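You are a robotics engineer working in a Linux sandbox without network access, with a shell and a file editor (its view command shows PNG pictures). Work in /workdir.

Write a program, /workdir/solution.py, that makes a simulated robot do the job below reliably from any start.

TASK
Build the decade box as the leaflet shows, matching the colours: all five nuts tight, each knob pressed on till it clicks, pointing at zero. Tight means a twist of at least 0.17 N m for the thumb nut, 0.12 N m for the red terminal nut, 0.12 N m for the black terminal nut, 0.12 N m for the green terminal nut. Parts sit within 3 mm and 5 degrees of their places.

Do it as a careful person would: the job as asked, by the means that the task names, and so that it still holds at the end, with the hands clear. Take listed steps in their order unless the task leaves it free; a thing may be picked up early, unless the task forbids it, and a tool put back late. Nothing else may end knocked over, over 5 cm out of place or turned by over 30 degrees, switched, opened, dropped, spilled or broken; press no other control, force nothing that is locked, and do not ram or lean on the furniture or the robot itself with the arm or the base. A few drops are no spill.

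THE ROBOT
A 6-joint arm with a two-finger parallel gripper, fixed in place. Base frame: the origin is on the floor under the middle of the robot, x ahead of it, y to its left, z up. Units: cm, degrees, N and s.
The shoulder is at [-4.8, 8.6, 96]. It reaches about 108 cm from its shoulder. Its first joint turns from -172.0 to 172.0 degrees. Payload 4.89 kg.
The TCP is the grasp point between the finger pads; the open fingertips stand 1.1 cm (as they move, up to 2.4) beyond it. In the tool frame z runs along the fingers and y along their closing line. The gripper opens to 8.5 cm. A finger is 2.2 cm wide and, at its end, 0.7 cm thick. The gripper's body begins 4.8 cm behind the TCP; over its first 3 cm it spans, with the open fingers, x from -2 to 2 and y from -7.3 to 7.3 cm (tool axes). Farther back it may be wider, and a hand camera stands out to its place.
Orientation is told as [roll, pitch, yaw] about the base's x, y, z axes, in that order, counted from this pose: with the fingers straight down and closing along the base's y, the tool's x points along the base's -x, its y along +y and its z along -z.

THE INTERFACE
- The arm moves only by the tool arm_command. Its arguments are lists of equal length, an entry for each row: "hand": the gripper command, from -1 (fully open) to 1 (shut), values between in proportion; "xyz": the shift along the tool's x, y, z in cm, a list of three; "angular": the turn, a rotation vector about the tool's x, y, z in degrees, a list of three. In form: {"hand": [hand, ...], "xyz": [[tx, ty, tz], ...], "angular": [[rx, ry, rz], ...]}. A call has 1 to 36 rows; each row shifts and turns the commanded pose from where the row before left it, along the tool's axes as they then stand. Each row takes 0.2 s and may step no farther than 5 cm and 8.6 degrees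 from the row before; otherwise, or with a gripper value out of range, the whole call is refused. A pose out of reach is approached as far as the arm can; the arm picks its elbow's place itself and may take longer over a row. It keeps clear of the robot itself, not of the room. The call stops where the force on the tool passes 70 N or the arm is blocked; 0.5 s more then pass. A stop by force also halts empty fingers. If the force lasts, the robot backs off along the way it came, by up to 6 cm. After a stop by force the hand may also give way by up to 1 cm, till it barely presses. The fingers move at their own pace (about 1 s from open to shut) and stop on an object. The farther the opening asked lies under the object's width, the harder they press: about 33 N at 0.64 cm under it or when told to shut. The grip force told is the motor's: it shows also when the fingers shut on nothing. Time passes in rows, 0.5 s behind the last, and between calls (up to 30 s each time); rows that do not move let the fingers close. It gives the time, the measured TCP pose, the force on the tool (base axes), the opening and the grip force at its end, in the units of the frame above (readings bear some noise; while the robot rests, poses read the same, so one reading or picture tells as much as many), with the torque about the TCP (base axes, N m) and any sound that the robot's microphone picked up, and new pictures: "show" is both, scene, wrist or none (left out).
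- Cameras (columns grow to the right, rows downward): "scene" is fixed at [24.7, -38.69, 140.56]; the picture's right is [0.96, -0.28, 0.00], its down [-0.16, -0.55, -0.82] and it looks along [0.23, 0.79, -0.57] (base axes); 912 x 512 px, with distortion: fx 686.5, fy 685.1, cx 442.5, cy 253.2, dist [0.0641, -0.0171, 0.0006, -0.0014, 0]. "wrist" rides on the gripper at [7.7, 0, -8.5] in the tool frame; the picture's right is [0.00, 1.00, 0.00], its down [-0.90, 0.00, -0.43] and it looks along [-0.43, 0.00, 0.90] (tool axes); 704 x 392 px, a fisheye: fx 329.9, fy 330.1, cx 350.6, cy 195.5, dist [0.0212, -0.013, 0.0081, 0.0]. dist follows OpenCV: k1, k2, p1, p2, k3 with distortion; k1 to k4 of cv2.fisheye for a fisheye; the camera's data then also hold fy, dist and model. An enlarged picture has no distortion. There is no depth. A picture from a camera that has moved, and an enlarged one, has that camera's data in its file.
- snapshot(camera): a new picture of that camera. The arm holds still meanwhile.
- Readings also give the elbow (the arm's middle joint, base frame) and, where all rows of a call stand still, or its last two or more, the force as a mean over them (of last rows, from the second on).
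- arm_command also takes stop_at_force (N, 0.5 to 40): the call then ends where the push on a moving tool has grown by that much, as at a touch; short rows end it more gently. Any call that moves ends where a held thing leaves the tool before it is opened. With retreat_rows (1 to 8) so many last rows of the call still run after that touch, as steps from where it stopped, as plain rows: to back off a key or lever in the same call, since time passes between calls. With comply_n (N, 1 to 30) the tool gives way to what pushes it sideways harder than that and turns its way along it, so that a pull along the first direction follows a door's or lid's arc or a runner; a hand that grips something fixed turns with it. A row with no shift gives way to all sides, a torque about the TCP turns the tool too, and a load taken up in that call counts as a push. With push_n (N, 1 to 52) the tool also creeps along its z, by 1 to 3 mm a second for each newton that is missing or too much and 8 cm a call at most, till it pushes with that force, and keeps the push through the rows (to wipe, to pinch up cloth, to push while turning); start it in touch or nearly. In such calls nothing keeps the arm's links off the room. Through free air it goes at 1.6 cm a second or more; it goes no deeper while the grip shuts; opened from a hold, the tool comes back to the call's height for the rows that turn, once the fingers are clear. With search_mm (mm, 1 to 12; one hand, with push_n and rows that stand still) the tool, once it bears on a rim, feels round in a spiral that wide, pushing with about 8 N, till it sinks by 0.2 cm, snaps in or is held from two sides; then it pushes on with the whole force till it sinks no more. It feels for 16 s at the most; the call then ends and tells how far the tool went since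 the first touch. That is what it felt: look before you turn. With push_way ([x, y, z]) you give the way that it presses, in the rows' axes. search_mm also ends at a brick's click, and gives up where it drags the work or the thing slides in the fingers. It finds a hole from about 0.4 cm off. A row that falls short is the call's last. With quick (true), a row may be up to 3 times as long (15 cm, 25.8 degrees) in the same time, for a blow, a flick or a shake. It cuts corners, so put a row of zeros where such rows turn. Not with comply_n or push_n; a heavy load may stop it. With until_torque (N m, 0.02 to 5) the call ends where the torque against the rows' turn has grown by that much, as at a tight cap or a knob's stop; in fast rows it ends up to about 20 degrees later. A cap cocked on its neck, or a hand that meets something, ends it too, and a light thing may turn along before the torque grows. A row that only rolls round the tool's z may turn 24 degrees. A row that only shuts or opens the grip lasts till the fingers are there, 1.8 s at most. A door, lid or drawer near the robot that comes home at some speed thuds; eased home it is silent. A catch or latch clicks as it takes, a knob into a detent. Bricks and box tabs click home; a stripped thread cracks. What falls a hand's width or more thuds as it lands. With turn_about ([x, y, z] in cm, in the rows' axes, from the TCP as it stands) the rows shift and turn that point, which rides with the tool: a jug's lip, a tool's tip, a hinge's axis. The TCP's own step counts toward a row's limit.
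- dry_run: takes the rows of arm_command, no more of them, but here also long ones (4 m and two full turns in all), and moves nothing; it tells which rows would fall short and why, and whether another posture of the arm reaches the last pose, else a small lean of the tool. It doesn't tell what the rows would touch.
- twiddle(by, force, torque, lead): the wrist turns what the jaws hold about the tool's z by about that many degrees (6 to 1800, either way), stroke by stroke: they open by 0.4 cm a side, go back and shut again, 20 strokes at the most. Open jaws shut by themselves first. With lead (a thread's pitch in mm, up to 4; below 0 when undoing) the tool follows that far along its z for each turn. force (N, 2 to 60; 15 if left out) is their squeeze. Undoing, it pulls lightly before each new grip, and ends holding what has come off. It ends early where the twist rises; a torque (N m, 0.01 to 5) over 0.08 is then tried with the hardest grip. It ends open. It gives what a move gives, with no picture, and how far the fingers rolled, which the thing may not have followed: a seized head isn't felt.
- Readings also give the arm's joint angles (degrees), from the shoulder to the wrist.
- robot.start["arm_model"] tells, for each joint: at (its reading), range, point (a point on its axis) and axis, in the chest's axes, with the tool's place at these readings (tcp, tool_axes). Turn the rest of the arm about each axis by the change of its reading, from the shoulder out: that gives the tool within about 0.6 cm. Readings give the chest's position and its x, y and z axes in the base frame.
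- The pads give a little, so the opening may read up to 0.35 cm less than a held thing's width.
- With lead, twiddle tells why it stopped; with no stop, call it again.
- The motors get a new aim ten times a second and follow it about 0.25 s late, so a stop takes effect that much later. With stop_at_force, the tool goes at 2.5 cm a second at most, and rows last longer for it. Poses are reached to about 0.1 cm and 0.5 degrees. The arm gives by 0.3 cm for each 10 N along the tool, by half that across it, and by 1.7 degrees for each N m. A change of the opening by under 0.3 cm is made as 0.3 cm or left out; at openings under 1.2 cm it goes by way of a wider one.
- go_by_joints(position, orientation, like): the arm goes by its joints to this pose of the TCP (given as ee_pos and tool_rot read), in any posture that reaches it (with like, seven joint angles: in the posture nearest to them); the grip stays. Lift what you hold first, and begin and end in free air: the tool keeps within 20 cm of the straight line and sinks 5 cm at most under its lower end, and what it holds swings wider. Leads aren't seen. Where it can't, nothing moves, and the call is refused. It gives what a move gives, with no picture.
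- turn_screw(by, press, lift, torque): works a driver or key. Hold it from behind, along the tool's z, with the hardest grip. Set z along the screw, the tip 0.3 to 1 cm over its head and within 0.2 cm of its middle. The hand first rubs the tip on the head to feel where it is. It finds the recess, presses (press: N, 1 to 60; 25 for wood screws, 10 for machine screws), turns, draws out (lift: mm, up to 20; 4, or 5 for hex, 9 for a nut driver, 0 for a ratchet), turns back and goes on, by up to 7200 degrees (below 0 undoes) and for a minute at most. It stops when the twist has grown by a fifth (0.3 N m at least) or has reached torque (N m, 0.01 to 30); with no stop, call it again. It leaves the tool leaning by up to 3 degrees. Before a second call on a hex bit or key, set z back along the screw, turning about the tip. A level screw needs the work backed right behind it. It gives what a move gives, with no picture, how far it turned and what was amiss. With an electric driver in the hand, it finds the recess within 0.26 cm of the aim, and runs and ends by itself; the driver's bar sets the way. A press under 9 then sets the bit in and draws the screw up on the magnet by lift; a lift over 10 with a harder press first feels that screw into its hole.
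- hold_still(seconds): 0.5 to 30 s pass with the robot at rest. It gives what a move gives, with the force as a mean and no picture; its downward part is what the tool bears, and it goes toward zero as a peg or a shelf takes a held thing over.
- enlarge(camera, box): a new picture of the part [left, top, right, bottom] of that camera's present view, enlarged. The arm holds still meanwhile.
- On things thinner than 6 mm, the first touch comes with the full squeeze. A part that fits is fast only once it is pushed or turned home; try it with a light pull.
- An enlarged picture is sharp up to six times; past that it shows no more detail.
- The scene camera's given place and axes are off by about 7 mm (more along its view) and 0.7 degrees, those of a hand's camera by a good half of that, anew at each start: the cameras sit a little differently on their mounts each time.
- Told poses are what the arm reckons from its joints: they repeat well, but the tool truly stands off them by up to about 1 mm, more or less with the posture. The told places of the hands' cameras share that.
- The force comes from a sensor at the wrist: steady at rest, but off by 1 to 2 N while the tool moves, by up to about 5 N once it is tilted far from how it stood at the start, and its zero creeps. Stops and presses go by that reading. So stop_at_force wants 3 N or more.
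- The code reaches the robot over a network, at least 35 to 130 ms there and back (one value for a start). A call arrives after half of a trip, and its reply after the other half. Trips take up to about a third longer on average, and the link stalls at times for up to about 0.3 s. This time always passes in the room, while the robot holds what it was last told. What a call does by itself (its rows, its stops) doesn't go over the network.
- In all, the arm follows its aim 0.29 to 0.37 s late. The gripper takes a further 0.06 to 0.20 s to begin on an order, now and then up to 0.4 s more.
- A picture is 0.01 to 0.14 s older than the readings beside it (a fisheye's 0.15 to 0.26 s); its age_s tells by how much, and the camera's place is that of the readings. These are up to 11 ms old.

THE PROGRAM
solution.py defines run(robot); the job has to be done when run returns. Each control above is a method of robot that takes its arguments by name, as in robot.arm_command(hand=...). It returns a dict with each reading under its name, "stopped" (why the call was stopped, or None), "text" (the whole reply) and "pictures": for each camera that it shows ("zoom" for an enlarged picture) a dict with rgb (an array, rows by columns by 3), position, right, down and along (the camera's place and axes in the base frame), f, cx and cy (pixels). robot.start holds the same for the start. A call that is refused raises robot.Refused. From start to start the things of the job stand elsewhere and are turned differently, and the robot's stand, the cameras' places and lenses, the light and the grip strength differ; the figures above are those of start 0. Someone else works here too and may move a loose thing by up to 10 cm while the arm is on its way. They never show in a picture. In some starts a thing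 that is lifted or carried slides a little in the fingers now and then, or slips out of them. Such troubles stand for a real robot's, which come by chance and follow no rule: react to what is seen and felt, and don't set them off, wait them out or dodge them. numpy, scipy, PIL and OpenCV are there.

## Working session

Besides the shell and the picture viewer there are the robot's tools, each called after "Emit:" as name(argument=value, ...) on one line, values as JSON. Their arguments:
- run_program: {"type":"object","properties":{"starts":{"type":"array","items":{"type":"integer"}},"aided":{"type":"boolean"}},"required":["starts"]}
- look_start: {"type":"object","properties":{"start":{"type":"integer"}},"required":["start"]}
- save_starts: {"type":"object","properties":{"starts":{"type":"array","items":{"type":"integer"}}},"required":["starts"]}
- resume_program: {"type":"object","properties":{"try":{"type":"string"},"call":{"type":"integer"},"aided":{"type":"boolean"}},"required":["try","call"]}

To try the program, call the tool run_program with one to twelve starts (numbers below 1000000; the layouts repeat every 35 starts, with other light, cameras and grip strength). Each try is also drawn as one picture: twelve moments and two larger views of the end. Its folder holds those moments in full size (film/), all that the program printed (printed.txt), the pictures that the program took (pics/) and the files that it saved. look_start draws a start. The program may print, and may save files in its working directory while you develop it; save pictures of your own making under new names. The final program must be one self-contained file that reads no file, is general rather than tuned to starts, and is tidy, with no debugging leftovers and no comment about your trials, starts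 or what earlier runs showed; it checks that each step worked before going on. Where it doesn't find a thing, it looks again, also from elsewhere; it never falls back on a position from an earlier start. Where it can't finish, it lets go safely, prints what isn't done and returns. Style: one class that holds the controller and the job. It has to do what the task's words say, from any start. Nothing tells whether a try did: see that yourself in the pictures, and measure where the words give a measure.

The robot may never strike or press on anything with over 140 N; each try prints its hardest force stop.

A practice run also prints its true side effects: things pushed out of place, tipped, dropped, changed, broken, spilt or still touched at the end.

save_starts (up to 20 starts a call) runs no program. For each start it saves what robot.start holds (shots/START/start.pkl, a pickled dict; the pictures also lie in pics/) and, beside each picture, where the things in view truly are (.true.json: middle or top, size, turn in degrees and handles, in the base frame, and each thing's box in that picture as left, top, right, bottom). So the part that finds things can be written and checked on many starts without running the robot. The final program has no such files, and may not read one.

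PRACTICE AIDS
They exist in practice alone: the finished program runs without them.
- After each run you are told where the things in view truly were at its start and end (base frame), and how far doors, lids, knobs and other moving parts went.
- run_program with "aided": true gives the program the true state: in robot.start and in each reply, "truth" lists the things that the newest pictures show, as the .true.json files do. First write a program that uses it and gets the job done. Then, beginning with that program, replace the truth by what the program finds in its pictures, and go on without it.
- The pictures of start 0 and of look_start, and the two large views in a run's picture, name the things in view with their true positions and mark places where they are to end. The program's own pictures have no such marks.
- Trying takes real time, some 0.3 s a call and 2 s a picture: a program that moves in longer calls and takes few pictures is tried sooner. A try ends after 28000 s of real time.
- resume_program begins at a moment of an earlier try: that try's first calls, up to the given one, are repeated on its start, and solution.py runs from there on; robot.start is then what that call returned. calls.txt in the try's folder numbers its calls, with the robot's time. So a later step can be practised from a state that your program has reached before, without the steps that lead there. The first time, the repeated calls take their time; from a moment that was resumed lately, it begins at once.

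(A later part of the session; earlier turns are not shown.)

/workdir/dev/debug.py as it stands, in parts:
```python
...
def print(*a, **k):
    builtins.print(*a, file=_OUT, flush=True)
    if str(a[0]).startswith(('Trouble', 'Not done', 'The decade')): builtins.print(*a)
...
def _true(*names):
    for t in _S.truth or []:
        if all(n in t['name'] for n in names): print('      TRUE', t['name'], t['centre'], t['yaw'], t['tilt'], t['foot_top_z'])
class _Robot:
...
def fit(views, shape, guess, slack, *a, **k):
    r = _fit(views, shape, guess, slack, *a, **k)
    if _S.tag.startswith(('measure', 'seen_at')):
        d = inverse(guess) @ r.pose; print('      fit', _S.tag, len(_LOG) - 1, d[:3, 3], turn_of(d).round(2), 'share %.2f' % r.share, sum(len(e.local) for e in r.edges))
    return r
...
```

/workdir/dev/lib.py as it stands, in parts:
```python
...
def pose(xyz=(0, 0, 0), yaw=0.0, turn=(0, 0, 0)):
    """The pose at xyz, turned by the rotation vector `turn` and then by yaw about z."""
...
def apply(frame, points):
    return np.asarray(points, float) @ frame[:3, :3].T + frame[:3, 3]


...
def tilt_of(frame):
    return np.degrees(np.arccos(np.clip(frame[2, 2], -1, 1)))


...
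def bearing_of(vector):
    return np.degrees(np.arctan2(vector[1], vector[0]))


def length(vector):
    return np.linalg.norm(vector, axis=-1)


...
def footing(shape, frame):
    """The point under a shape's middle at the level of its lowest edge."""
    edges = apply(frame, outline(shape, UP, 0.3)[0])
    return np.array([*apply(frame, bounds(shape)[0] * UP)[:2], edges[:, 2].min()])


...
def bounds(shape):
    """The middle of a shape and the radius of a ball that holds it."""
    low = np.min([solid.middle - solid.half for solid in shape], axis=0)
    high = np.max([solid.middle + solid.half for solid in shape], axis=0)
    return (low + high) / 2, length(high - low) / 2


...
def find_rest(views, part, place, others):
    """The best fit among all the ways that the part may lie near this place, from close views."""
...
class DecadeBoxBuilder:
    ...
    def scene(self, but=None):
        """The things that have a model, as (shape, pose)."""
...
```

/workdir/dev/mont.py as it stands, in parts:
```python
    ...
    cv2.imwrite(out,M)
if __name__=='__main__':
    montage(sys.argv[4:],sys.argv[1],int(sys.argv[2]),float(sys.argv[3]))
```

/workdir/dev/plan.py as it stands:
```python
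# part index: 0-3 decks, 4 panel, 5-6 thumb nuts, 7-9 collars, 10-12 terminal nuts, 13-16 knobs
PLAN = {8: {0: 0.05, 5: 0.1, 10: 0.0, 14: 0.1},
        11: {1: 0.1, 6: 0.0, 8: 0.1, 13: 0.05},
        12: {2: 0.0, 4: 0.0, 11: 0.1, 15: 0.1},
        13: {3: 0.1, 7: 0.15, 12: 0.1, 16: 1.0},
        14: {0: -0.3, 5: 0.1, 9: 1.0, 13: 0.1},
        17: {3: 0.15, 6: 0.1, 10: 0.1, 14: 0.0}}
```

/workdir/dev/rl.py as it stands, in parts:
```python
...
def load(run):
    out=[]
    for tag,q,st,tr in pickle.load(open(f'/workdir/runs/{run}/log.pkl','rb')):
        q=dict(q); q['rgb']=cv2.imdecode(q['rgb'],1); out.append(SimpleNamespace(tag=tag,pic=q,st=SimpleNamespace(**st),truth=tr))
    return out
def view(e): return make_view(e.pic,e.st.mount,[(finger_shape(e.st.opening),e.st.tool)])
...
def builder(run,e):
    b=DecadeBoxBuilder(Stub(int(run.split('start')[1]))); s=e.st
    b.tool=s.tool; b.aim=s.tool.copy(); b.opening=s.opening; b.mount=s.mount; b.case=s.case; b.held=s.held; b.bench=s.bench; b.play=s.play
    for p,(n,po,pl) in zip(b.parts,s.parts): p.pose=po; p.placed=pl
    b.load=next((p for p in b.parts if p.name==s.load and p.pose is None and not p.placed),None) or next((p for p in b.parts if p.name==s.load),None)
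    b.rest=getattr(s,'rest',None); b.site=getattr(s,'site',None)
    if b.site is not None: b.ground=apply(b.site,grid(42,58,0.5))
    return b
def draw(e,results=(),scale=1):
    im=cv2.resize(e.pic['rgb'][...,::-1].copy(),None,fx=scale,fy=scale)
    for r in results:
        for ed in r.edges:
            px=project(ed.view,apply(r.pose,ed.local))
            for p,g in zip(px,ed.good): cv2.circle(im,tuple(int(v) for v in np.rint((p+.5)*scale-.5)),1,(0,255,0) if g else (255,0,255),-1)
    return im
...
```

Emit:
run_program(starts=[0,2,4,9,10,16,8,11,12,13,14,17], aided=true)

```text
start 0: the program ran to its end; ended at 1034 s after 463 calls; force stops 0; side effects: none; picture: runs/020_start0/film.png
truly, at the start (base frame, cm): steel case middle [64.7, 39.6, 77.3], turned -90.0 degrees; red switch deck middle [64.6, 60.1, 76.7], turned -29.0 degrees; yellow switch deck middle [37.7, 38.9, 76.7], turned -62.0 degrees; green switch deck middle [45.7, 57.9, 76.7], turned 26.0 degrees; blue switch deck middle [71.8, 55.7, 76.7], turned 153.0 degrees; dial panel middle [50.2, 40.1, 76.8], turned -92.0 degrees; red terminal collar middle [38.1, 23.6, 74.6], turned -117.0 degrees; black terminal collar middle [48.2, 25.9, 74.6], turned 51.0 degrees; green terminal collar middle [37.5, 30.9, 74.6], turned 41.0 degrees; thumb nut middle [75.9, 23.5, 74.8], turned 126.0 degrees; thumb nut middle [75.6, 15.3, 74.8], turned -77.0 degrees; red terminal nut middle [65.3, 21.5, 75.0], turned -167.0 degrees; black terminal nut middle [66.7, 6.0, 75.0], turned -116.0 degrees; green terminal nut middle [54.0, 16.0, 75.0], turned 54.0 degrees; red pointer knob middle [53.9, 64.1, 74.9], turned 125.0 degrees; yellow pointer knob middle [81.4, 66.2, 74.9], turned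 -65.0 degrees
truly, at the end (base frame, cm): steel case middle [64.6, 39.5, 77.3], turned -89.0 degrees; dial panel middle [64.6, 39.5, 79.8], turned -89.0 degrees; red terminal collar middle [61.3, 43.7, 79.2], turned -115.0 degrees; black terminal collar middle [61.4, 39.5, 79.2], turned 54.0 degrees; green terminal collar middle [61.4, 35.2, 79.2], turned 42.0 degrees; thumb nut middle [60.9, 48.6, 79.4], turned 137.0 degrees; thumb nut middle [61.1, 30.4, 79.4], turned -68.0 degrees; red terminal nut middle [61.3, 43.7, 80.9], turned -155.0 degrees; black terminal nut middle [61.4, 39.5, 80.9], turned -44.0 degrees; green terminal nut middle [61.5, 35.3, 80.9], turned 69.0 degrees; red pointer knob middle [66.7, 46.5, 79.7], turned -89.0 degrees; yellow pointer knob middle [66.7, 41.9, 79.7], turned -89.0 degrees; green pointer knob middle [66.9, 37.3, 79.7], turned -89.0 degrees; blue pointer knob middle [66.9, 32.7, 79.7], turned -88.0 degrees; panel rest middle [50.2, 40.1, 74.7], turned -92.0 degrees; decade box leaflet middle [90.8, 39.1, 87.3], turned -88.0 degrees
The decade box is built.

start 2: the program ran to its end; ended at 1115 s after 480 calls; force stops 0; side effects: none; picture: runs/020_start2/film.png
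truly, at the start (base frame, cm): steel case middle [69.3, 37.5, 77.3], turned 102.0 degrees; red switch deck middle [46.4, 59.8, 76.7], turned 100.0 degrees; yellow switch deck middle [45.9, 51.7, 76.7], turned -12.0 degrees; green switch deck middle [59.3, 20.7, 76.7], turned -74.0 degrees; blue switch deck middle [57.2, 51.5, 76.7], turned -105.0 degrees; dial panel middle [53.7, 36.3, 76.8], turned -90.0 degrees; red terminal collar middle [78.2, 14.4, 74.6], turned -112.0 degrees; black terminal collar middle [43.7, 29.4, 74.6], turned 143.0 degrees; green terminal collar middle [77.2, 54.0, 74.6], turned 51.0 degrees; thumb nut middle [80.6, 30.4, 74.8], turned -92.0 degrees; thumb nut middle [74.1, 9.7, 74.8], turned -160.0 degrees; red terminal nut middle [50.0, 11.9, 75.0], turned -103.0 degrees; black terminal nut middle [66.0, 16.6, 75.0], turned 106.0 degrees; green terminal nut middle [57.8, 15.7, 75.0], turned 156.0 degrees; red pointer knob middle [64.0, 55.1, 74.9], turned 22.0 degrees; yellow pointer knob middle [83.4, 52.0, 74.9], turned 104.0 degrees
truly, at the end (base frame, cm): steel case middle [69.3, 37.5, 77.3], turned 102.0 degrees; dial panel middle [69.3, 37.5, 79.8], turned 102.0 degrees; red terminal collar middle [73.3, 34.0, 79.2], turned -101.0 degrees; black terminal collar middle [72.4, 38.1, 79.2], turned 155.0 degrees; green terminal collar middle [71.6, 42.3, 79.2], turned 33.0 degrees; thumb nut middle [74.6, 29.3, 79.4], turned -97.0 degrees; thumb nut middle [70.9, 47.1, 79.4], turned -141.0 degrees; red terminal nut middle [73.2, 34.0, 80.9], turned -110.0 degrees; black terminal nut middle [72.4, 38.1, 80.9], turned 94.0 degrees; green terminal nut middle [71.5, 42.2, 80.9], turned 144.0 degrees; red pointer knob middle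 [68.5, 30.3, 79.7], turned 101.0 degrees; yellow pointer knob middle [67.6, 34.8, 79.7], turned 102.0 degrees; green pointer knob middle [66.7, 39.3, 79.7], turned 101.0 degrees; blue pointer knob middle [65.7, 43.8, 79.7], turned 101.0 degrees; panel rest middle [53.7, 36.3, 74.7], turned -90.0 degrees; yellow banana plug middle [60.8, 66.1, 74.7], turned -90.0 degrees
Trouble: the yellow deck slipped out of the fingers.
The decade box is built.

start 4: the program ran to its end; ended at 1154 s after 507 calls; force stops 0; side effects: none; picture: runs/020_start4/film.png
truly, at the start (base frame, cm): steel case middle [68.5, 54.2, 77.3], turned -89.0 degrees; red switch deck middle [80.1, 67.4, 76.7], turned -168.0 degrees; yellow switch deck middle [54.6, 68.5, 76.7], turned -128.0 degrees; green switch deck middle [80.7, 75.5, 76.7], turned 18.0 degrees; blue switch deck middle [53.0, 75.3, 76.7], turned -57.0 degrees; dial panel middle [53.3, 50.5, 76.8], turned -92.0 degrees; red terminal collar middle [60.4, 29.5, 74.6], turned 79.0 degrees; black terminal collar middle [75.7, 26.1, 74.6], turned -30.0 degrees; green terminal collar middle [79.7, 21.8, 74.6], turned -64.0 degrees; thumb nut middle [81.7, 41.3, 74.8], turned -123.0 degrees; thumb nut middle [69.5, 34.0, 74.8], turned 36.0 degrees; red terminal nut middle [50.2, 31.8, 75.0], turned -161.0 degrees; black terminal nut middle [64.2, 38.6, 75.0], turned 55.0 degrees; green terminal nut middle [54.7, 31.3, 75.0], turned 163.0 degrees; red pointer knob middle [61.0, 74.4, 74.9], turned 81.0 degrees; yellow pointer knob middle [71.9, 71.1, 74.9], turned -134.0 degrees
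truly, at the end (base frame, cm): steel case middle [68.4, 54.1, 77.3], turned -90.0 degrees; dial panel middle [68.5, 54.1, 79.8], turned -90.0 degrees; red terminal collar middle [65.2, 58.3, 79.2], turned 110.0 degrees; black terminal collar middle [65.2, 54.1, 79.2], turned 1.0 degrees; green terminal collar middle [65.3, 49.9, 79.2], turned -33.0 degrees; thumb nut middle [64.9, 45.0, 79.4], turned -146.0 degrees; thumb nut middle [64.7, 63.2, 79.4], turned 47.0 degrees; red terminal nut middle [65.2, 58.3, 80.9], turned -176.0 degrees; black terminal nut middle [65.2, 54.1, 80.9], turned 36.0 degrees; green terminal nut middle [65.2, 49.9, 80.9], turned 143.0 degrees; red pointer knob middle [70.6, 61.1, 79.7], turned -89.0 degrees; yellow pointer knob middle [70.6, 56.4, 79.7], turned -89.0 degrees; green pointer knob middle [70.6, 51.9, 79.7], turned -89.0 degrees; blue pointer knob middle [70.7, 47.3, 79.7], turned -90.0 degrees; panel rest middle [53.3, 50.5, 74.7], turned -92.0 degrees; decade box leaflet middle [96.5, 49.9, 87.3], turned -94.0 degrees
The decade box is built.

start 9: the program ran to its end; ended at 1038 s after 422 calls; force stops 0; side effects: none; picture: runs/020_start9/film.png
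truly, at the start (base frame, cm): steel case middle [67.7, 36.7, 77.3], turned -92.0 degrees; red switch deck middle [42.4, 48.9, 76.7], turned 93.0 degrees; yellow switch deck middle [43.8, 35.6, 76.7], turned -28.0 degrees; green switch deck middle [77.4, 48.1, 76.7], turned 170.0 degrees; blue switch deck middle [77.5, 34.8, 76.7], turned -34.0 degrees; dial panel middle [53.9, 39.9, 76.8], turned -90.0 degrees; red terminal collar middle [77.2, 17.0, 74.6], turned -10.0 degrees; black terminal collar middle [80.0, 24.8, 74.6], turned 67.0 degrees; green terminal collar middle [68.6, 21.9, 74.6], turned -118.0 degrees; thumb nut middle [75.3, 21.3, 74.8], turned 171.0 degrees; thumb nut middle [61.8, 16.9, 74.8], turned 169.0 degrees; red terminal nut middle [52.6, 14.9, 75.0], turned 106.0 degrees; black terminal nut middle [72.9, 15.8, 75.0], turned 104.0 degrees; green terminal nut middle [65.7, 8.8, 75.0], turned -156.0 degrees; red pointer knob middle [54.1, 55.1, 74.9], turned -128.0 degrees; yellow pointer knob middle [75.3, 58.4, 74.9], turned -145.0 degrees
truly, at the end (base frame, cm): steel case middle [67.6, 36.7, 77.3], turned -92.0 degrees; dial panel middle [67.6, 36.7, 79.8], turned -92.0 degrees; red terminal collar middle [64.6, 41.0, 79.2], turned 18.0 degrees; black terminal collar middle [64.4, 36.8, 79.2], turned 65.0 degrees; green terminal collar middle [64.2, 32.6, 79.2], turned -121.0 degrees; thumb nut middle [63.6, 27.7, 79.4], turned 149.0 degrees; thumb nut middle [64.4, 45.9, 79.4], turned 175.0 degrees; red terminal nut middle [64.6, 41.0, 80.9], turned 118.0 degrees; black terminal nut middle [64.4, 36.8, 80.9], turned 83.0 degrees; green terminal nut middle [64.2, 32.6, 80.9], turned -146.0 degrees; red pointer knob middle [70.1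, 43.5, 79.7], turned -91.0 degrees; yellow pointer knob middle [69.9, 38.9, 79.7], turned -91.0 degrees; green pointer knob middle [69.7, 34.3, 79.7], turned -91.0 degrees; blue pointer knob middle [69.6, 29.7, 79.7], turned -90.0 degrees; panel rest middle [53.9, 39.9, 74.7], turned -90.0 degrees; decade box leaflet middle [94.4, 39.2, 87.3], turned -91.0 degrees
The decade box is built.

start 10: the program ran to its end; ended at 518 s after 135 calls; force stops 0; side effects: none; picture: runs/020_start10/film.png
truly, at the start (base frame, cm): steel case middle [79.5, 41.2, 77.3], turned -90.0 degrees; red switch deck middle [89.9, 51.3, 76.7], turned -46.0 degrees; yellow switch deck middle [61.8, 56.4, 76.7], turned -106.0 degrees; green switch deck middle [52.7, 65.0, 76.7], turned 56.0 degrees; blue switch deck middle [84.0, 57.6, 76.7], turned -41.0 degrees; dial panel middle [62.3, 41.5, 76.8], turned -85.0 degrees; red terminal collar middle [54.5, 56.8, 74.6], turned 51.0 degrees; black terminal collar middle [51.0, 48.8, 74.6], turned 161.0 degrees; green terminal collar middle [68.3, 25.7, 74.6], turned -164.0 degrees; thumb nut middle [81.6, 22.9, 74.8], turned -136.0 degrees; thumb nut middle [72.1, 20.1, 74.8], turned -73.0 degrees; red terminal nut middle [77.2, 15.8, 75.0], turned -129.0 degrees; black terminal nut middle [84.1, 13.7, 75.0], turned -118.0 degrees; green terminal nut middle [64.6, 22.2, 75.0], turned 7.0 degrees; red pointer knob middle [71.2, 56.2, 74.9], turned 10.0 degrees; yellow pointer knob middle [91.6, 62.4, 74.9], turned -151.0 degrees
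truly, at the end (base frame, cm): steel case middle [79.5, 41.2, 77.3], turned -90.0 degrees; red switch deck middle [86.1, 29.5, 75.4], turned 112.0 degrees; yellow switch deck middle [61.8, 56.4, 76.7], turned -106.0 degrees; green switch deck middle [52.7, 65.0, 76.7], turned 56.0 degrees; blue switch deck middle [84.0, 57.6, 76.7], turned -41.0 degrees; dial panel middle [62.3, 41.5, 76.8], turned -85.0 degrees; red terminal collar middle [54.5, 56.8, 74.6], turned 51.0 degrees; black terminal collar middle [51.0, 48.8, 74.6], turned 161.0 degrees; green terminal collar middle [68.3, 25.7, 74.6], turned -164.0 degrees; thumb nut middle [81.6, 22.9, 74.8], turned -136.0 degrees; thumb nut middle [72.1, 20.1, 74.8], turned -73.0 degrees; red terminal nut middle [77.2, 15.8, 75.0], turned -129.0 degrees; black terminal nut middle [84.1, 13.7, 75.0], turned -118.0 degrees; green terminal nut middle [64.6, 22.2, 75.0], turned 7.0 degrees; red pointer knob middle [71.2, 56.2, 74.9], turned 10.0 degrees; yellow pointer knob middle [91.6, 62.4, 74.9], turned -151.0 degrees
Trouble: the red deck slipped out of the fingers.
Trouble: the red deck isn't where it seemed to be.
Trouble: the red deck wasn't found.
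Trouble: the red deck wasn't found.
Trouble: the red deck wasn't found.
Trouble: the red deck wasn't found.
Trouble: the red deck wasn't found.
Trouble: the red deck wasn't found.
Trouble: the red deck wasn't found.
Not done: red deck, yellow deck, green deck, blue deck, white panel, brass thumb nut, brass thumb nut, red collar, black collar, green collar, red terminal nut, black terminal nut, green terminal nut, red knob, yellow knob, green knob, blue knob.

start 16: the program ran to its end; ended at 1220 s after 531 calls; force stops 0; side effects: none; picture: runs/020_start16/film.png
truly, at the start (base frame, cm): steel case middle [78.9, 42.5, 77.3], turned -91.0 degrees; red switch deck middle [77.0, 73.7, 76.7], turned 109.0 degrees; yellow switch deck middle [62.1, 53.7, 76.7], turned 161.0 degrees; green switch deck middle [68.4, 53.4, 76.7], turned -120.0 degrees; blue switch deck middle [54.6, 53.2, 76.7], turned -179.0 degrees; dial panel middle [63.0, 34.3, 76.8], turned -84.0 degrees; red terminal collar middle [52.1, 45.3, 74.6], turned 115.0 degrees; black terminal collar middle [81.8, 26.7, 74.6], turned -15.0 degrees; green terminal collar middle [86.5, 16.7, 74.6], turned -115.0 degrees; thumb nut middle [88.5, 32.2, 74.8], turned 44.0 degrees; thumb nut middle [84.3, 22.3, 74.8], turned -132.0 degrees; red terminal nut middle [52.3, 25.1, 75.0], turned -90.0 degrees; black terminal nut middle [77.8, 27.2, 75.0], turned 86.0 degrees; green terminal nut middle [79.1, 17.1, 75.0], turned -40.0 degrees; red pointer knob middle [67.6, 60.6, 74.9], turned -83.0 degrees; yellow pointer knob middle [82.6, 63.1, 74.9], turned -92.0 degrees
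truly, at the end (base frame, cm): steel case middle [78.7, 42.5, 77.3], turned -91.0 degrees; dial panel middle [78.8, 42.6, 79.8], turned -91.0 degrees; red terminal collar middle [75.5, 46.8, 79.2], turned 115.0 degrees; black terminal collar middle [75.5, 42.5, 79.2], turned -16.0 degrees; green terminal collar middle [75.5, 38.4, 79.2], turned -85.0 degrees; thumb nut middle [75.0, 33.5, 79.4], turned 21.0 degrees; thumb nut middle [75.2, 51.7, 79.4], turned -120.0 degrees; red terminal nut middle [75.6, 46.7, 80.9], turned -106.0 degrees; black terminal nut middle [75.5, 42.5, 80.9], turned 71.0 degrees; green terminal nut middle [75.5, 38.3, 80.9], turned -27.0 degrees; red pointer knob middle [81.0, 49.4, 79.7], turned -90.0 degrees; yellow pointer knob middle [81.0, 44.8, 79.7], turned -91.0 degrees; green pointer knob middle [81.0, 40.2, 79.7], turned -91.0 degrees; blue pointer knob middle [80.9, 35.6, 79.7], turned -90.0 degrees; panel rest middle [63.0, 34.3, 74.7], turned -84.0 degrees; decade box leaflet middle [105.5, 44.9, 87.3], turned -99.0 degrees
Trouble: the fingers didn't close on the red deck.
Trouble: the fingers didn't close on the red collar.
The decade box is built.

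start 8: the program ran to its end; ended at 1935 s after 790 calls; force stops 0; side effects: none; picture: runs/020_start8/film.png
truly, at the start (base frame, cm): steel case middle [56.4, 42.8, 77.3], turned -89.0 degrees; red switch deck middle [59.7, 59.8, 76.7], turned -1.0 degrees; yellow switch deck middle [44.2, 58.1, 76.7], turned 161.0 degrees; green switch deck middle [66.4, 52.4, 76.7], turned 33.0 degrees; blue switch deck middle [38.8, 27.9, 76.7], turned 125.0 degrees; dial panel middle [42.1, 42.8, 76.8], turned -89.0 degrees; red terminal collar middle [64.2, 26.7, 74.6], turned 52.0 degrees; black terminal collar middle [57.6, 25.1, 74.6], turned -43.0 degrees; green terminal collar middle [32.2, 28.0, 74.6], turned -117.0 degrees; thumb nut middle [50.6, 22.1, 74.8], turned 80.0 degrees; thumb nut middle [68.4, 18.1, 74.8], turned -141.0 degrees; red terminal nut middle [45.0, 16.3, 75.0], turned -28.0 degrees; black terminal nut middle [61.2, 18.8, 75.0], turned 170.0 degrees; green terminal nut middle [41.9, 20.2, 75.0], turned -101.0 degrees; red pointer knob middle [51.5, 67.0, 74.9], turned -148.0 degrees; yellow pointer knob middle [71.4, 60.8, 74.9], turned 178.0 degrees
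truly, at the end (base frame, cm): steel case middle [56.4, 42.9, 77.3], turned -89.0 degrees; blue switch deck middle [58.3, 36.0, 77.4], turned -89.0 degrees; dial panel middle [56.4, 42.8, 79.8], turned -89.0 degrees; red terminal collar middle [53.1, 47.0, 79.2], turned 83.0 degrees; black terminal collar middle [53.1, 42.8, 79.2], turned -42.0 degrees; green terminal collar middle [53.3, 38.6, 79.2], turned -116.0 degrees; thumb nut middle [52.6, 51.9, 79.4], turned 78.0 degrees; thumb nut middle [52.9, 33.7, 79.4], turned -135.0 degrees; red terminal nut middle [53.1, 47.0, 80.9], turned -12.0 degrees; black terminal nut middle [53.2, 42.8, 80.9], turned -179.0 degrees; green terminal nut middle [53.2, 38.6, 80.9], turned -90.0 degrees; red pointer knob middle [58.5, 49.8, 79.7], turned -90.0 degrees; yellow pointer knob middle [58.6, 45.2, 79.7], turned -91.0 degrees; green pointer knob middle [58.6, 40.6, 79.7], turned -89.0 degrees; blue pointer knob middle [57.7, 69.7, 74.9], turned 53.0 degrees; panel rest middle [42.1, 42.8, 74.7], turned -89.0 degrees
Trouble INJECTED drop of red deck row 6 of 15 [59.953 57.328 87.036]
Trouble: the red deck slipped out of the fingers.
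Trouble: no grip on the red deck lets it be put in its place.
Trouble: the blue deck isn't where it was.
Trouble INJECTED drop of brass thumb nut row 6 of 18 [50.712 24.99  85.221]
Trouble: the brass thumb nut slipped out of the fingers.
Trouble INJECTED drop of red terminal nut row 5 of 19 [44.996 16.299 85.361]
Trouble: the red terminal nut slipped out of the fingers.
Trouble INJECTED drop of yellow knob row 6 of 18 [69.348 58.66  85.101]
Trouble: the yellow knob slipped out of the fingers.
Trouble: the blue knob isn't where it was.
Trouble: the blue knob isn't where it was.
Trouble: the blue knob isn't where it was.
Trouble: the blue knob wasn't found.
Trouble: the blue knob wasn't found.
Trouble: the blue knob wasn't found.
Trouble: the blue knob wasn't found.
Trouble: the blue knob wasn't found.
Trouble: the blue knob wasn't found.
Not done: blue knob.

start 11: the program ran to its end; ended at 572 s after 157 calls; force stops 0; side effects: none; picture: runs/020_start11/film.png
truly, at the start (base frame, cm): steel case middle [64.1, 44.0, 77.3], turned -89.0 degrees; red switch deck middle [38.8, 47.4, 76.7], turned 98.0 degrees; yellow switch deck middle [61.9, 59.9, 76.7], turned -18.0 degrees; green switch deck middle [45.3, 69.7, 76.7], turned 3.0 degrees; blue switch deck middle [74.3, 58.7, 76.7], turned 104.0 degrees; dial panel middle [50.3, 49.0, 76.8], turned -85.0 degrees; red terminal collar middle [37.4, 18.2, 74.6], turned -99.0 degrees; black terminal collar middle [61.1, 25.2, 74.6], turned -51.0 degrees; green terminal collar middle [74.3, 52.9, 74.6], turned -24.0 degrees; thumb nut middle [75.2, 38.9, 74.8], turned 84.0 degrees; thumb nut middle [71.8, 27.1, 74.8], turned 151.0 degrees; red terminal nut middle [47.1, 33.7, 75.0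], turned 111.0 degrees; black terminal nut middle [74.1, 20.8, 75.0], turned 116.0 degrees; green terminal nut middle [49.7, 26.8, 75.0], turned 120.0 degrees; red pointer knob middle [50.9, 67.4, 74.9], turned 61.0 degrees; yellow pointer knob middle [70.6, 66.8, 74.9], turned -158.0 degrees
truly, at the end (base frame, cm): steel case middle [64.1, 44.0, 77.3], turned -89.0 degrees; red switch deck middle [65.9, 50.8, 77.4], turned -89.0 degrees; yellow switch deck middle [59.5, 67.5, 76.9], turned -15.0 degrees; green switch deck middle [45.3, 69.7, 76.7], turned 3.0 degrees; blue switch deck middle [74.3, 58.7, 76.7], turned 104.0 degrees; dial panel middle [50.3, 49.0, 76.8], turned -85.0 degrees; red terminal collar middle [37.4, 18.2, 74.6], turned -99.0 degrees; black terminal collar middle [61.1, 25.2, 74.6], turned -51.0 degrees; green terminal collar middle [74.3, 52.9, 74.6], turned -24.0 degrees; thumb nut middle [75.2, 38.9, 74.8], turned 84.0 degrees; thumb nut middle [71.8, 27.1, 74.8], turned 151.0 degrees; red terminal nut middle [47.1, 33.7, 75.0], turned 111.0 degrees; black terminal nut middle [74.1, 20.8, 75.0], turned 116.0 degrees; green terminal nut middle [49.7, 26.8, 75.0], turned 120.0 degrees; red pointer knob middle [50.9, 67.4, 74.9], turned 61.0 degrees; yellow pointer knob middle [70.6, 66.8, 74.9], turned -158.0 degrees
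Trouble: the dial panel wasn't found.
Trouble: the yellow deck isn't where it was.
Trouble INJECTED drop of yellow deck row 6 of 17 [59.843 62.399 86.97 ]
Trouble: the yellow deck slipped out of the fingers.
Trouble: the yellow deck wasn't found.
Trouble: the yellow deck wasn't found.
Trouble: the yellow deck wasn't found.
Trouble: the yellow deck wasn't found.
Trouble: the yellow deck wasn't found.
Trouble: the yellow deck isn't where it seemed to be.
Trouble: the yellow deck wasn't found.
Not done: yellow deck, green deck, blue deck, white panel, brass thumb nut, brass thumb nut, red collar, black collar, green collar, red terminal nut, black terminal nut, green terminal nut, red knob, yellow knob, green knob, blue knob.

start 12: the program ran to its end; ended at 2039 s after 769 calls; force stops 0; side effects: none; picture: runs/020_start12/film.png
truly, at the start (base frame, cm): steel case middle [64.1, 47.3, 77.3], turned -91.0 degrees; red switch deck middle [59.4, 67.9, 76.7], turned 146.0 degrees; yellow switch deck middle [38.4, 70.8, 76.7], turned -138.0 degrees; green switch deck middle [73.7, 51.4, 76.7], turned 161.0 degrees; blue switch deck middle [72.6, 65.4, 76.7], turned -135.0 degrees; dial panel middle [43.6, 48.5, 76.8], turned -85.0 degrees; red terminal collar middle [56.4, 11.7, 74.6], turned -84.0 degrees; black terminal collar middle [66.0, 30.1, 74.6], turned -177.0 degrees; green terminal collar middle [57.0, 18.9, 74.6], turned 35.0 degrees; thumb nut middle [74.4, 38.0, 74.8], turned 146.0 degrees; thumb nut middle [82.3, 21.2, 74.8], turned 163.0 degrees; red terminal nut middle [41.8, 28.8, 75.0], turned 51.0 degrees; black terminal nut middle [72.8, 30.9, 75.0], turned -79.0 degrees; green terminal nut middle [49.7, 31.5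, 75.0], turned 131.0 degrees; red pointer knob middle [47.7, 71.6, 74.9], turned 152.0 degrees; yellow pointer knob middle [66.9, 70.8, 74.9], turned -69.0 degrees
truly, at the end (base frame, cm): steel case middle [64.0, 47.3, 77.3], turned -91.0 degrees; dial panel middle [64.0, 47.3, 79.8], turned -91.0 degrees; red terminal collar middle [60.9, 51.6, 79.2], turned -56.0 degrees; black terminal collar middle [60.9, 47.3, 79.2], turned -149.0 degrees; green terminal collar middle [60.8, 43.1, 79.2], turned 63.0 degrees; thumb nut middle [60.6, 56.5, 79.4], turned 155.0 degrees; thumb nut middle [60.2, 38.3, 79.4], turned 168.0 degrees; red terminal nut middle [60.9, 51.6, 80.9], turned 34.0 degrees; black terminal nut middle [60.8, 47.4, 80.9], turned -24.0 degrees; green terminal nut middle [60.7, 43.2, 80.9], turned 110.0 degrees; red pointer knob middle [66.4, 54.1, 79.7], turned -92.0 degrees; yellow pointer knob middle [66.3, 49.5, 79.7], turned -93.0 degrees; green pointer knob middle [66.2, 45.0, 79.7], turned -93.0 degrees; blue pointer knob middle [66.1, 40.4, 79.7], turned -92.0 degrees; decade box leaflet middle [90.7, 50.4, 87.3], turned -83.0 degrees; panel rest middle [43.5, 48.5, 74.7], turned -85.0 degrees
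Trouble: the red deck isn't where it was.
Trouble INJECTED drop of green deck row 5 of 16 [73.508 51.169 86.974]
Trouble: the green deck slipped out of the fingers.
Trouble: the green deck isn't where it seemed to be.
Trouble: the green deck isn't where it seemed to be.
Trouble: the hand met something on its way to the green deck.
Trouble: the green deck wasn't found.
Trouble: the hand met something on its way to the green deck.
Trouble: the hand met something on its way to the green deck.
Trouble: the green deck wasn't found.
Trouble: the case isn't where it was.
Trouble INJECTED drop of white panel row 4 of 14 [45.065 38.56  85.15 ]
Trouble: the white panel slipped out of the fingers.
Trouble INJECTED drop of black terminal nut row 6 of 15 [71.189 33.073 85.27 ]
Trouble: the black terminal nut slipped out of the fingers.
Trouble INJECTED drop of green knob row 8 of 22 [51.796 60.05  87.381]
Trouble: the green knob slipped out of the fingers.
The decade box is built.

start 13: the program ran to its end; ended at 1837 s after 780 calls; force stops 0; side effects: none; picture: runs/020_start13/film.png
truly, at the start (base frame, cm): steel case middle [58.1, 44.0, 77.3], turned -97.0 degrees; red switch deck middle [65.4, 67.8, 76.7], turned 156.0 degrees; yellow switch deck middle [39.4, 61.7, 76.7], turned 2.0 degrees; green switch deck middle [68.3, 55.6, 76.7], turned 4.0 degrees; blue switch deck middle [49.4, 68.7, 76.7], turned -71.0 degrees; dial panel middle [43.4, 46.4, 76.8], turned -88.0 degrees; red terminal collar middle [55.1, 19.0, 74.6], turned 78.0 degrees; black terminal collar middle [33.5, 42.5, 74.6], turned -144.0 degrees; green terminal collar middle [66.9, 28.7, 74.6], turned 127.0 degrees; thumb nut middle [59.3, 28.1, 74.8], turned -154.0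 degrees; thumb nut middle [66.4, 16.2, 74.8], turned -6.0 degrees; red terminal nut middle [52.8, 22.9, 75.0], turned -154.0 degrees; black terminal nut middle [43.2, 22.2, 75.0], turned -99.0 degrees; green terminal nut middle [49.9, 11.7, 75.0], turned -37.0 degrees; red pointer knob middle [36.1, 68.5, 74.9], turned -67.0 degrees; yellow pointer knob middle [56.8, 66.8, 74.9], turned 168.0 degrees
truly, at the end (base frame, cm): steel case middle [58.0, 44.0, 77.3], turned -97.0 degrees; dial panel middle [58.0, 44.0, 79.8], turned -98.0 degrees; red terminal collar middle [55.4, 48.6, 79.2], turned 99.0 degrees; black terminal collar middle [54.9, 44.4, 79.2], turned -152.0 degrees; green terminal collar middle [54.4, 40.2, 79.2], turned 149.0 degrees; thumb nut middle [55.6, 53.5, 79.4], turned -125.0 degrees; thumb nut middle [53.3, 35.5, 79.4], turned -1.0 degrees; red terminal nut middle [55.4, 48.6, 80.9], turned -149.0 degrees; black terminal nut middle [54.9, 44.4, 80.9], turned -126.0 degrees; green terminal nut middle [54.3, 40.3, 80.9], turned 136.0 degrees; red pointer knob middle [61.2, 50.6, 79.7], turned -96.0 degrees; yellow pointer knob middle [60.6, 46.0, 79.7], turned -98.0 degrees; green pointer knob middle [60.0, 41.5, 79.7], turned -99.0 degrees; blue pointer knob middle [59.3, 36.8, 79.7], turned -99.0 degrees; panel rest middle [43.4, 46.4, 74.7], turned -88.0 degrees; decade box leaflet middle [85.1, 37.2, 87.3], turned -100.0 degrees
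Trouble: the red deck isn't where it was.
Trouble INJECTED drop of blue deck row 6 of 20 [50.648 66.062 87.077]
Trouble: the blue deck slipped out of the fingers.
Trouble: the brass thumb nut slipped out of the fingers.
Trouble: the brass thumb nut slipped out of the fingers.
Trouble: the brass thumb nut slipped out of the fingers.
Trouble: the brass thumb nut slipped out of the fingers.
Trouble INJECTED drop of red collar row 7 of 18 [55.48  24.602 85.032]
Trouble: the red collar slipped out of the fingers.
Trouble INJECTED drop of green terminal nut row 6 of 18 [50.583 14.404 85.43 ]
Trouble: the green terminal nut slipped out of the fingers.
Trouble: the yellow knob slipped out of the fingers.
Trouble INJECTED drop of blue knob row 20 of 29 [59.163 38.895 85.22 ]
Trouble: the blue knob slipped out of the fingers.
The decade box is built.

start 14: the program ran to its end; ended at 2140 s after 845 calls; force stops 0; side effects: none; picture: runs/020_start14/film.png
truly, at the start (base frame, cm): steel case middle [63.9, 37.7, 77.3], turned -94.0 degrees; red switch deck middle [38.8, 57.1, 76.7], turned -176.0 degrees; yellow switch deck middle [72.6, 62.5, 76.7], turned -93.0 degrees; green switch deck middle [72.1, 52.7, 76.7], turned -106.0 degrees; blue switch deck middle [39.6, 45.9, 76.7], turned -97.0 degrees; dial panel middle [49.8, 39.6, 76.8], turned -87.0 degrees; red terminal collar middle [60.4, 9.5, 74.6], turned 85.0 degrees; black terminal collar middle [70.9, 11.8, 74.6], turned 102.0 degrees; green terminal collar middle [40.2, 34.9, 74.6], turned -146.0 degrees; thumb nut middle [74.0, 38.8, 74.8], turned -75.0 degrees; thumb nut middle [74.2, 29.3, 74.8], turned 70.0 degrees; red terminal nut middle [50.9, 15.9, 75.0], turned 153.0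 degrees; black terminal nut middle [54.7, 23.1, 75.0], turned -139.0 degrees; green terminal nut middle [64.3, 14.8, 75.0], turned 84.0 degrees; red pointer knob middle [44.3, 59.2, 74.9], turned 158.0 degrees; yellow pointer knob middle [53.9, 60.3, 74.9], turned -71.0 degrees
truly, at the end (base frame, cm): steel case middle [63.6, 37.4, 77.3], turned -95.0 degrees; dial panel middle [63.6, 37.4, 79.8], turned -95.0 degrees; red terminal collar middle [60.8, 41.9, 79.2], turned 110.0 degrees; black terminal collar middle [60.4, 37.7, 79.2], turned 127.0 degrees; green terminal collar middle [60.1, 33.5, 79.2], turned -148.0 degrees; thumb nut middle [60.7, 46.8, 79.4], turned 95.0 degrees; thumb nut middle [59.2, 28.7, 79.4], turned 43.0 degrees; red terminal nut middle [60.7, 41.9, 80.9], turned 160.0 degrees; black terminal nut middle [60.4, 37.7, 80.9], turned -135.0 degrees; green terminal nut middle [60.0, 33.5, 80.9], turned 88.0 degrees; red pointer knob middle [66.3, 44.2, 79.7], turned -95.0 degrees; yellow pointer knob middle [66.0, 39.6, 79.7], turned -95.0 degrees; green pointer knob middle [65.6, 35.0, 79.7], turned -95.0 degrees; blue pointer knob middle [65.2, 30.4, 79.7], turned -95.0 degrees; panel rest middle [49.8, 39.6, 74.7], turned -87.0 degrees; decade box leaflet middle [89.2, 38.9, 87.3], turned -88.0 degrees
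Trouble INJECTED drop of red deck row 3 of 20 [38.826 56.776 85.365]
Trouble: the red deck slipped out of the fingers.
Trouble: the red deck slipped out of the fingers.
Trouble: the red deck slipped out of the fingers.
Trouble: the red deck slipped out of the fingers.
Trouble: the blue deck slipped out of the fingers.
Trouble INJECTED drop of brass thumb nut row 6 of 15 [71.538 40.219 85.22 ]
Trouble: the brass thumb nut slipped out of the fingers.
Trouble: no grip on the brass thumb nut lets it be put in its place.
Trouble INJECTED drop of green collar row 16 of 25 [61.825 32.296 84.9  ]
Trouble: the green collar slipped out of the fingers.
Trouble: the hand met something on its way to the green collar.
Trouble: the hand met something on its way to the green collar.
Trouble INJECTED drop of red knob row 6 of 20 [46.788 57.692 85.131]
Trouble: the red knob slipped out of the fingers.
The decade box is built.

start 17: the program ran to its end; ended at 572 s after 198 calls; force stops 0; side effects: none; picture: runs/020_start17/film.png
truly, at the start (base frame, cm): steel case middle [68.9, 40.7, 77.3], turned -91.0 degrees; red switch deck middle [75.6, 58.9, 76.7], turned -100.0 degrees; yellow switch deck middle [43.6, 52.2, 76.7], turned -76.0 degrees; green switch deck middle [67.1, 70.9, 76.7], turned 167.0 degrees; blue switch deck middle [42.5, 36.2, 76.7], turned 82.0 degrees; dial panel middle [54.4, 45.9, 76.8], turned -98.0 degrees; red terminal collar middle [68.2, 55.5, 74.6], turned -156.0 degrees; black terminal collar middle [44.4, 24.1, 74.6], turned 83.0 degrees; green terminal collar middle [77.9, 30.5, 74.6], turned 64.0 degrees; thumb nut middle [68.6, 23.4, 74.8], turned -62.0 degrees; thumb nut middle [79.2, 17.2, 74.8], turned -89.0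 degrees; red terminal nut middle [63.0, 24.2, 75.0], turned 82.0 degrees; black terminal nut middle [61.6, 17.9, 75.0], turned 58.0 degrees; green terminal nut middle [69.1, 7.0, 75.0], turned -72.0 degrees; red pointer knob middle [58.6, 65.2, 74.9], turned -58.0 degrees; yellow pointer knob middle [79.7, 65.7, 74.9], turned 133.0 degrees
truly, at the end (base frame, cm): steel case middle [68.9, 40.7, 77.3], turned -91.0 degrees; red switch deck middle [70.9, 47.5, 77.4], turned -91.0 degrees; yellow switch deck middle [70.8, 42.9, 77.4], turned -91.0 degrees; green switch deck middle [70.8, 38.3, 77.4], turned -92.0 degrees; blue switch deck middle [44.6, 34.1, 77.0], turned -166.0 degrees; dial panel middle [54.4, 45.9, 76.8], turned -98.0 degrees; red terminal collar middle [68.2, 55.5, 74.6], turned -156.0 degrees; black terminal collar middle [44.4, 24.1, 74.6], turned 83.0 degrees; green terminal collar middle [77.9, 30.5, 74.6], turned 64.0 degrees; thumb nut middle [68.6, 23.4, 74.8], turned -62.0 degrees; thumb nut middle [79.2, 17.2, 74.8], turned -89.0 degrees; red terminal nut middle [63.0, 24.2, 75.0], turned 82.0 degrees; black terminal nut middle [61.6, 17.9, 75.0], turned 58.0 degrees; green terminal nut middle [69.1, 7.0, 75.0], turned -72.0 degrees; red pointer knob middle [58.6, 65.2, 74.9], turned -58.0 degrees; yellow pointer knob middle [79.7, 65.7, 74.9], turned 133.0 degrees
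Trouble INJECTED drop of blue deck row 8 of 24 [50.437 35.207 86.97 ]
Trouble: the blue deck slipped out of the fingers.
Trouble: the blue deck wasn't found.
Trouble: the blue deck wasn't found.
Trouble: the blue deck wasn't found.
Trouble: the blue deck isn't where it seemed to be.
Trouble: the blue deck wasn't found.
Trouble: the blue deck isn't where it seemed to be.
Trouble: the blue deck wasn't found.
Trouble: the blue deck wasn't found.
Not done: blue deck, white panel, brass thumb nut, brass thumb nut, red collar, black collar, green collar, red terminal nut, black terminal nut, green terminal nut, red knob, yellow knob, green knob, blue knob.
```

```bash
cd /workdir; grep -v "fit measure_loose" runs/020_start10/debug.txt | cut -c1-260 | sed -n 1,40p
```

```text
mount [ 0.324 -0.166  0.03 ] [0.346 0.014 0.026] bench 74.03542273877453
  survey  t 23.1 #11
   case [79.447 41.185 74.035] -89.99225849941348 [('red deck', [90.0, 51.4]), ('yellow deck', [62.1, 56.2]), ('green deck', [52.4, 65.1]), ('blue deck', [84.1, 57.7]), ('white panel', [62.2, 41.4]), ('brass thumb nut', [72.0, 20.0]), ('brass thumb nut', [81.5
install red deck t 40.7 #17
  pick red deck t 40.7 #17
    grasp [89.17  51.419 79.139] yaw 0 lean 30 crowd 0.00 stretch 77.8 roll 24 0.3s
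      TRUE red switch deck [89.9, 51.3, 76.7] -46.0 0 [74.0, 79.3]
    grasp [89.304 51.526 79.139] yaw 0 lean 30 crowd 0.00 stretch 78.0 roll 24 0.3s
      TRUE red switch deck [89.9, 51.3, 76.7] -46.0 0 [74.0, 79.3]
    held [ 1.785 -0.     4.691] w 2.13 g 30.4
  put_down  t 75.0 #24
    place [87.772 25.69  73.975] tilt 0 lean 30 0.4s
    #27 arm_command t 85.6 [86.97, 25.9, 79.02] [0.0, -30.2, -15.1] F [-0.1, 3.2, 1.3] Tz -0.21 w 2.13 g 29.5   stopped in row 12: the force on the tool changed by as much as was asked
  pick red deck t 88.8 #29
    grasp [87.772 25.69  78.793] yaw 30 lean 0 crowd 0.00 stretch 75.0 roll -22 0.2s
      TRUE red switch deck [87.6, 25.5, 76.7] -60.0 0 [74.0, 79.3]
    grasp [87.9   25.716 78.793] yaw 30 lean 0 crowd 0.00 stretch 75.1 roll -21 0.3s
      TRUE red switch deck [87.6, 25.5, 76.7] -60.0 0 [74.0, 79.3]
    held [0.01  0.    4.864] w 2.2 g 30.6
  lower_onto red deck t 101.3 #36
    #37 arm_command t 103.0 [87.9, 25.66, 87.01] [-0.1, -0.1, 29.6] F [-0.2, 1.1, -0.1] Tz 0.0 w 0.0 g 22.6   stopped in row 6: the held thing left the tool; the commanded pose is now the measured one
Trouble: the red deck slipped out of the fingers.
  take_stock red deck t 103.0 #37
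  survey  t 105.5 #39
   case [79.476 41.168 74.035] -90.01725563460064 [('red deck', [86.3, 28.4]), ('yellow deck', [62.1, 56.3]), ('green deck', [52.4, 65.1]), ('blue deck', [84.1, 57.7]), ('white panel', [62.2, 41.4]), ('brass thumb nut', [72.1, 20.0]), ('brass thumb nut', [81.5
      TRUE red switch deck [86.1, 29.5, 75.4] 112.0 92 [73.9, 77.0]
install red deck t 123.5 #45
  pick red deck t 123.5 #45
  inspect red deck t 123.5 #45
Trouble: the red deck isn't where it seemed to be.
  take_stock red deck t 157.3 #51
  survey  t 162.6 #53
   case [79.496 41.17  74.035] -90.02689249670522 [('red deck', None), ('yellow deck', [62.1, 56.3]), ('green deck', [52.4, 65.1]), ('blue deck', [84.1, 57.8]), ('white panel', [62.3, 41.5]), ('brass thumb nut', [72.1, 20.0]), ('brass thumb nut', [81.5, 22.8])
      TRUE red switch deck [86.1, 29.5, 75.4] 112.0 92 [73.9, 77.0]
      fit measure_case 32 [-0.072  0.024  0.   ] [0.  0.  0.1] share 0.86 969
      fit seen_at_place 33 [ 0.024 -0.01  -0.115] [0.   0.   0.05] share 0.13 171
      fit seen_at_place 33 [ 0.024 -0.01  -0.115] [0.   0.   0.05] share 0.13 171
      fit seen_at_place 33 [ 0.024 -0.01  -0.115] [0.   0.   0.05] share 0.13 171
      TRUE red switch deck [86.1, 29.5, 75.4] 112.0 92 [73.9, 77.0]
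install red deck t 206.5 #62
```

```bash
cd /workdir/dev && cat mont.py | head -20; cat > t6.py <<'EOF'
# replay inspect: t6.py run [which]
from rl import *
def true_of(e,name):
    return [(t['centre'],t['yaw'],t['tilt'],t['foot_top_z']) for t in e.truth or [] if all(n in t['name'] for n in name.replace('brass','').split())]
def inspections(run):
    L=load(run); i=0; out=[]
    while i<len(L):
        if L[i].tag=='inspect': out.append(i); i+=3
        else: i+=1
    names=[l.split('inspect ')[1].split(' t ')[0] for l in open(f'/workdir/runs/{run}/debug.txt') if l.startswith('  inspect')]
    return L,list(zip(out,names))
def replay(run,L,i,name,pic=True):
    e=L[i]; b=builder(run,e); tool=L[i+1].st.tool
    p=min((p for p in b.parts if p.name==name and p.pose is not None),key=lambda p:length((p.pose-tool)[:2,3])); views=[view(x) for x in L[i:i+3]]
    t0=time.time(); r=find_rest(views,p,footing(p.shape,p.pose),b.scene(p)); c=apply(r.pose,bounds(p.shape)[0])
    tr=sorted(true_of(L[i+2],name),key=lambda t:length(np.array(t[0])-c))[:1]
    print(run,i,name,'share %.2f'%r.share,c.round(1),'tilt %.0f head %.0f'%(tilt_of(r.pose),bearing_of(r.pose[:3,2])),'TRUE',tr,'%.0fs'%(time.time()-t0),flush=True)
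    return [draw(x,[SimpleNamespace(pose=r.pose,edges=[ed for ed in r.edges if ed.view is v])]) for x,v in zip(L[i:i+3],views)]
if __name__=='__main__':
    ims=[]
    for a in sys.argv[1:]:
        run,*w=a.split(':'); L,I=inspections(run)
        for j,(i,name) in enumerate(I):
            if not w or str(j) in w[0].split(','): ims+=replay(run,L,i,name)
    ims=[cv2.resize(m,(400,400)) for m in ims]; cv2.imwrite('/tmp/v.png',np.vstack([np.hstack(ims[i:i+3]) for i in range(0,min(len(ims),12),3)]))
EOF
OMP_NUM_THREADS=1 python3 t6.py 020_start10 020_start11 020_start17
```

```text
import cv2, numpy as np, sys
def montage(files, out, cols=2, scale=1.0):
    ims=[cv2.imread(f) if isinstance(f,str) else f for f in files]
    h=max(i.shape[0] for i in ims); w=max(i.shape[1] for i in ims)
    rows=(len(ims)+cols-1)//cols
    M=np.zeros((rows*h,cols*w,3),np.uint8)
    for k,i in enumerate(ims):
        r,c=divmod(k,cols); M[r*h:r*h+i.shape[0],c*w:c*w+i.shape[1]]=i
    if scale!=1: M=cv2.resize(M,None,fx=scale,fy=scale,interpolation=cv2.INTER_AREA)
    cv2.imwrite(out,M)
if __name__=='__main__':
    montage(sys.argv[4:],sys.argv[1],int(sys.argv[2]),float(sys.argv[3]))
020_start10 23 red deck share 0.22 [87.5 26.6 75.7] tilt 95 head -62 TRUE [([86.1, 29.5, 75.4], 112.0, 92, [73.9, 77.0])] 3s
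020_start11 35 yellow deck share 0.80 [58.4 64.6 76.5] tilt 0 head -142 TRUE [([58.5, 64.6, 76.7], -7.0, 0, [74.0, 79.3])] 3s
020_start11 90 yellow deck share 0.19 [60.1 66.5 74. ] tilt 118 head 36 TRUE [([59.5, 67.5, 76.9], -15.0, 59, [73.9, 79.8])] 3s
020_start17 67 blue deck share 0.27 [44.  34.3 75.6] tilt 79 head -97 TRUE [([44.6, 34.1, 77.0], -166.0, 50, [73.9, 80.1])] 3s
020_start17 86 blue deck share 0.30 [44.  34.3 75.6] tilt 78 head -97 TRUE [([44.6, 34.1, 77.0], -166.0, 50, [73.9, 80.1])] 3s
```

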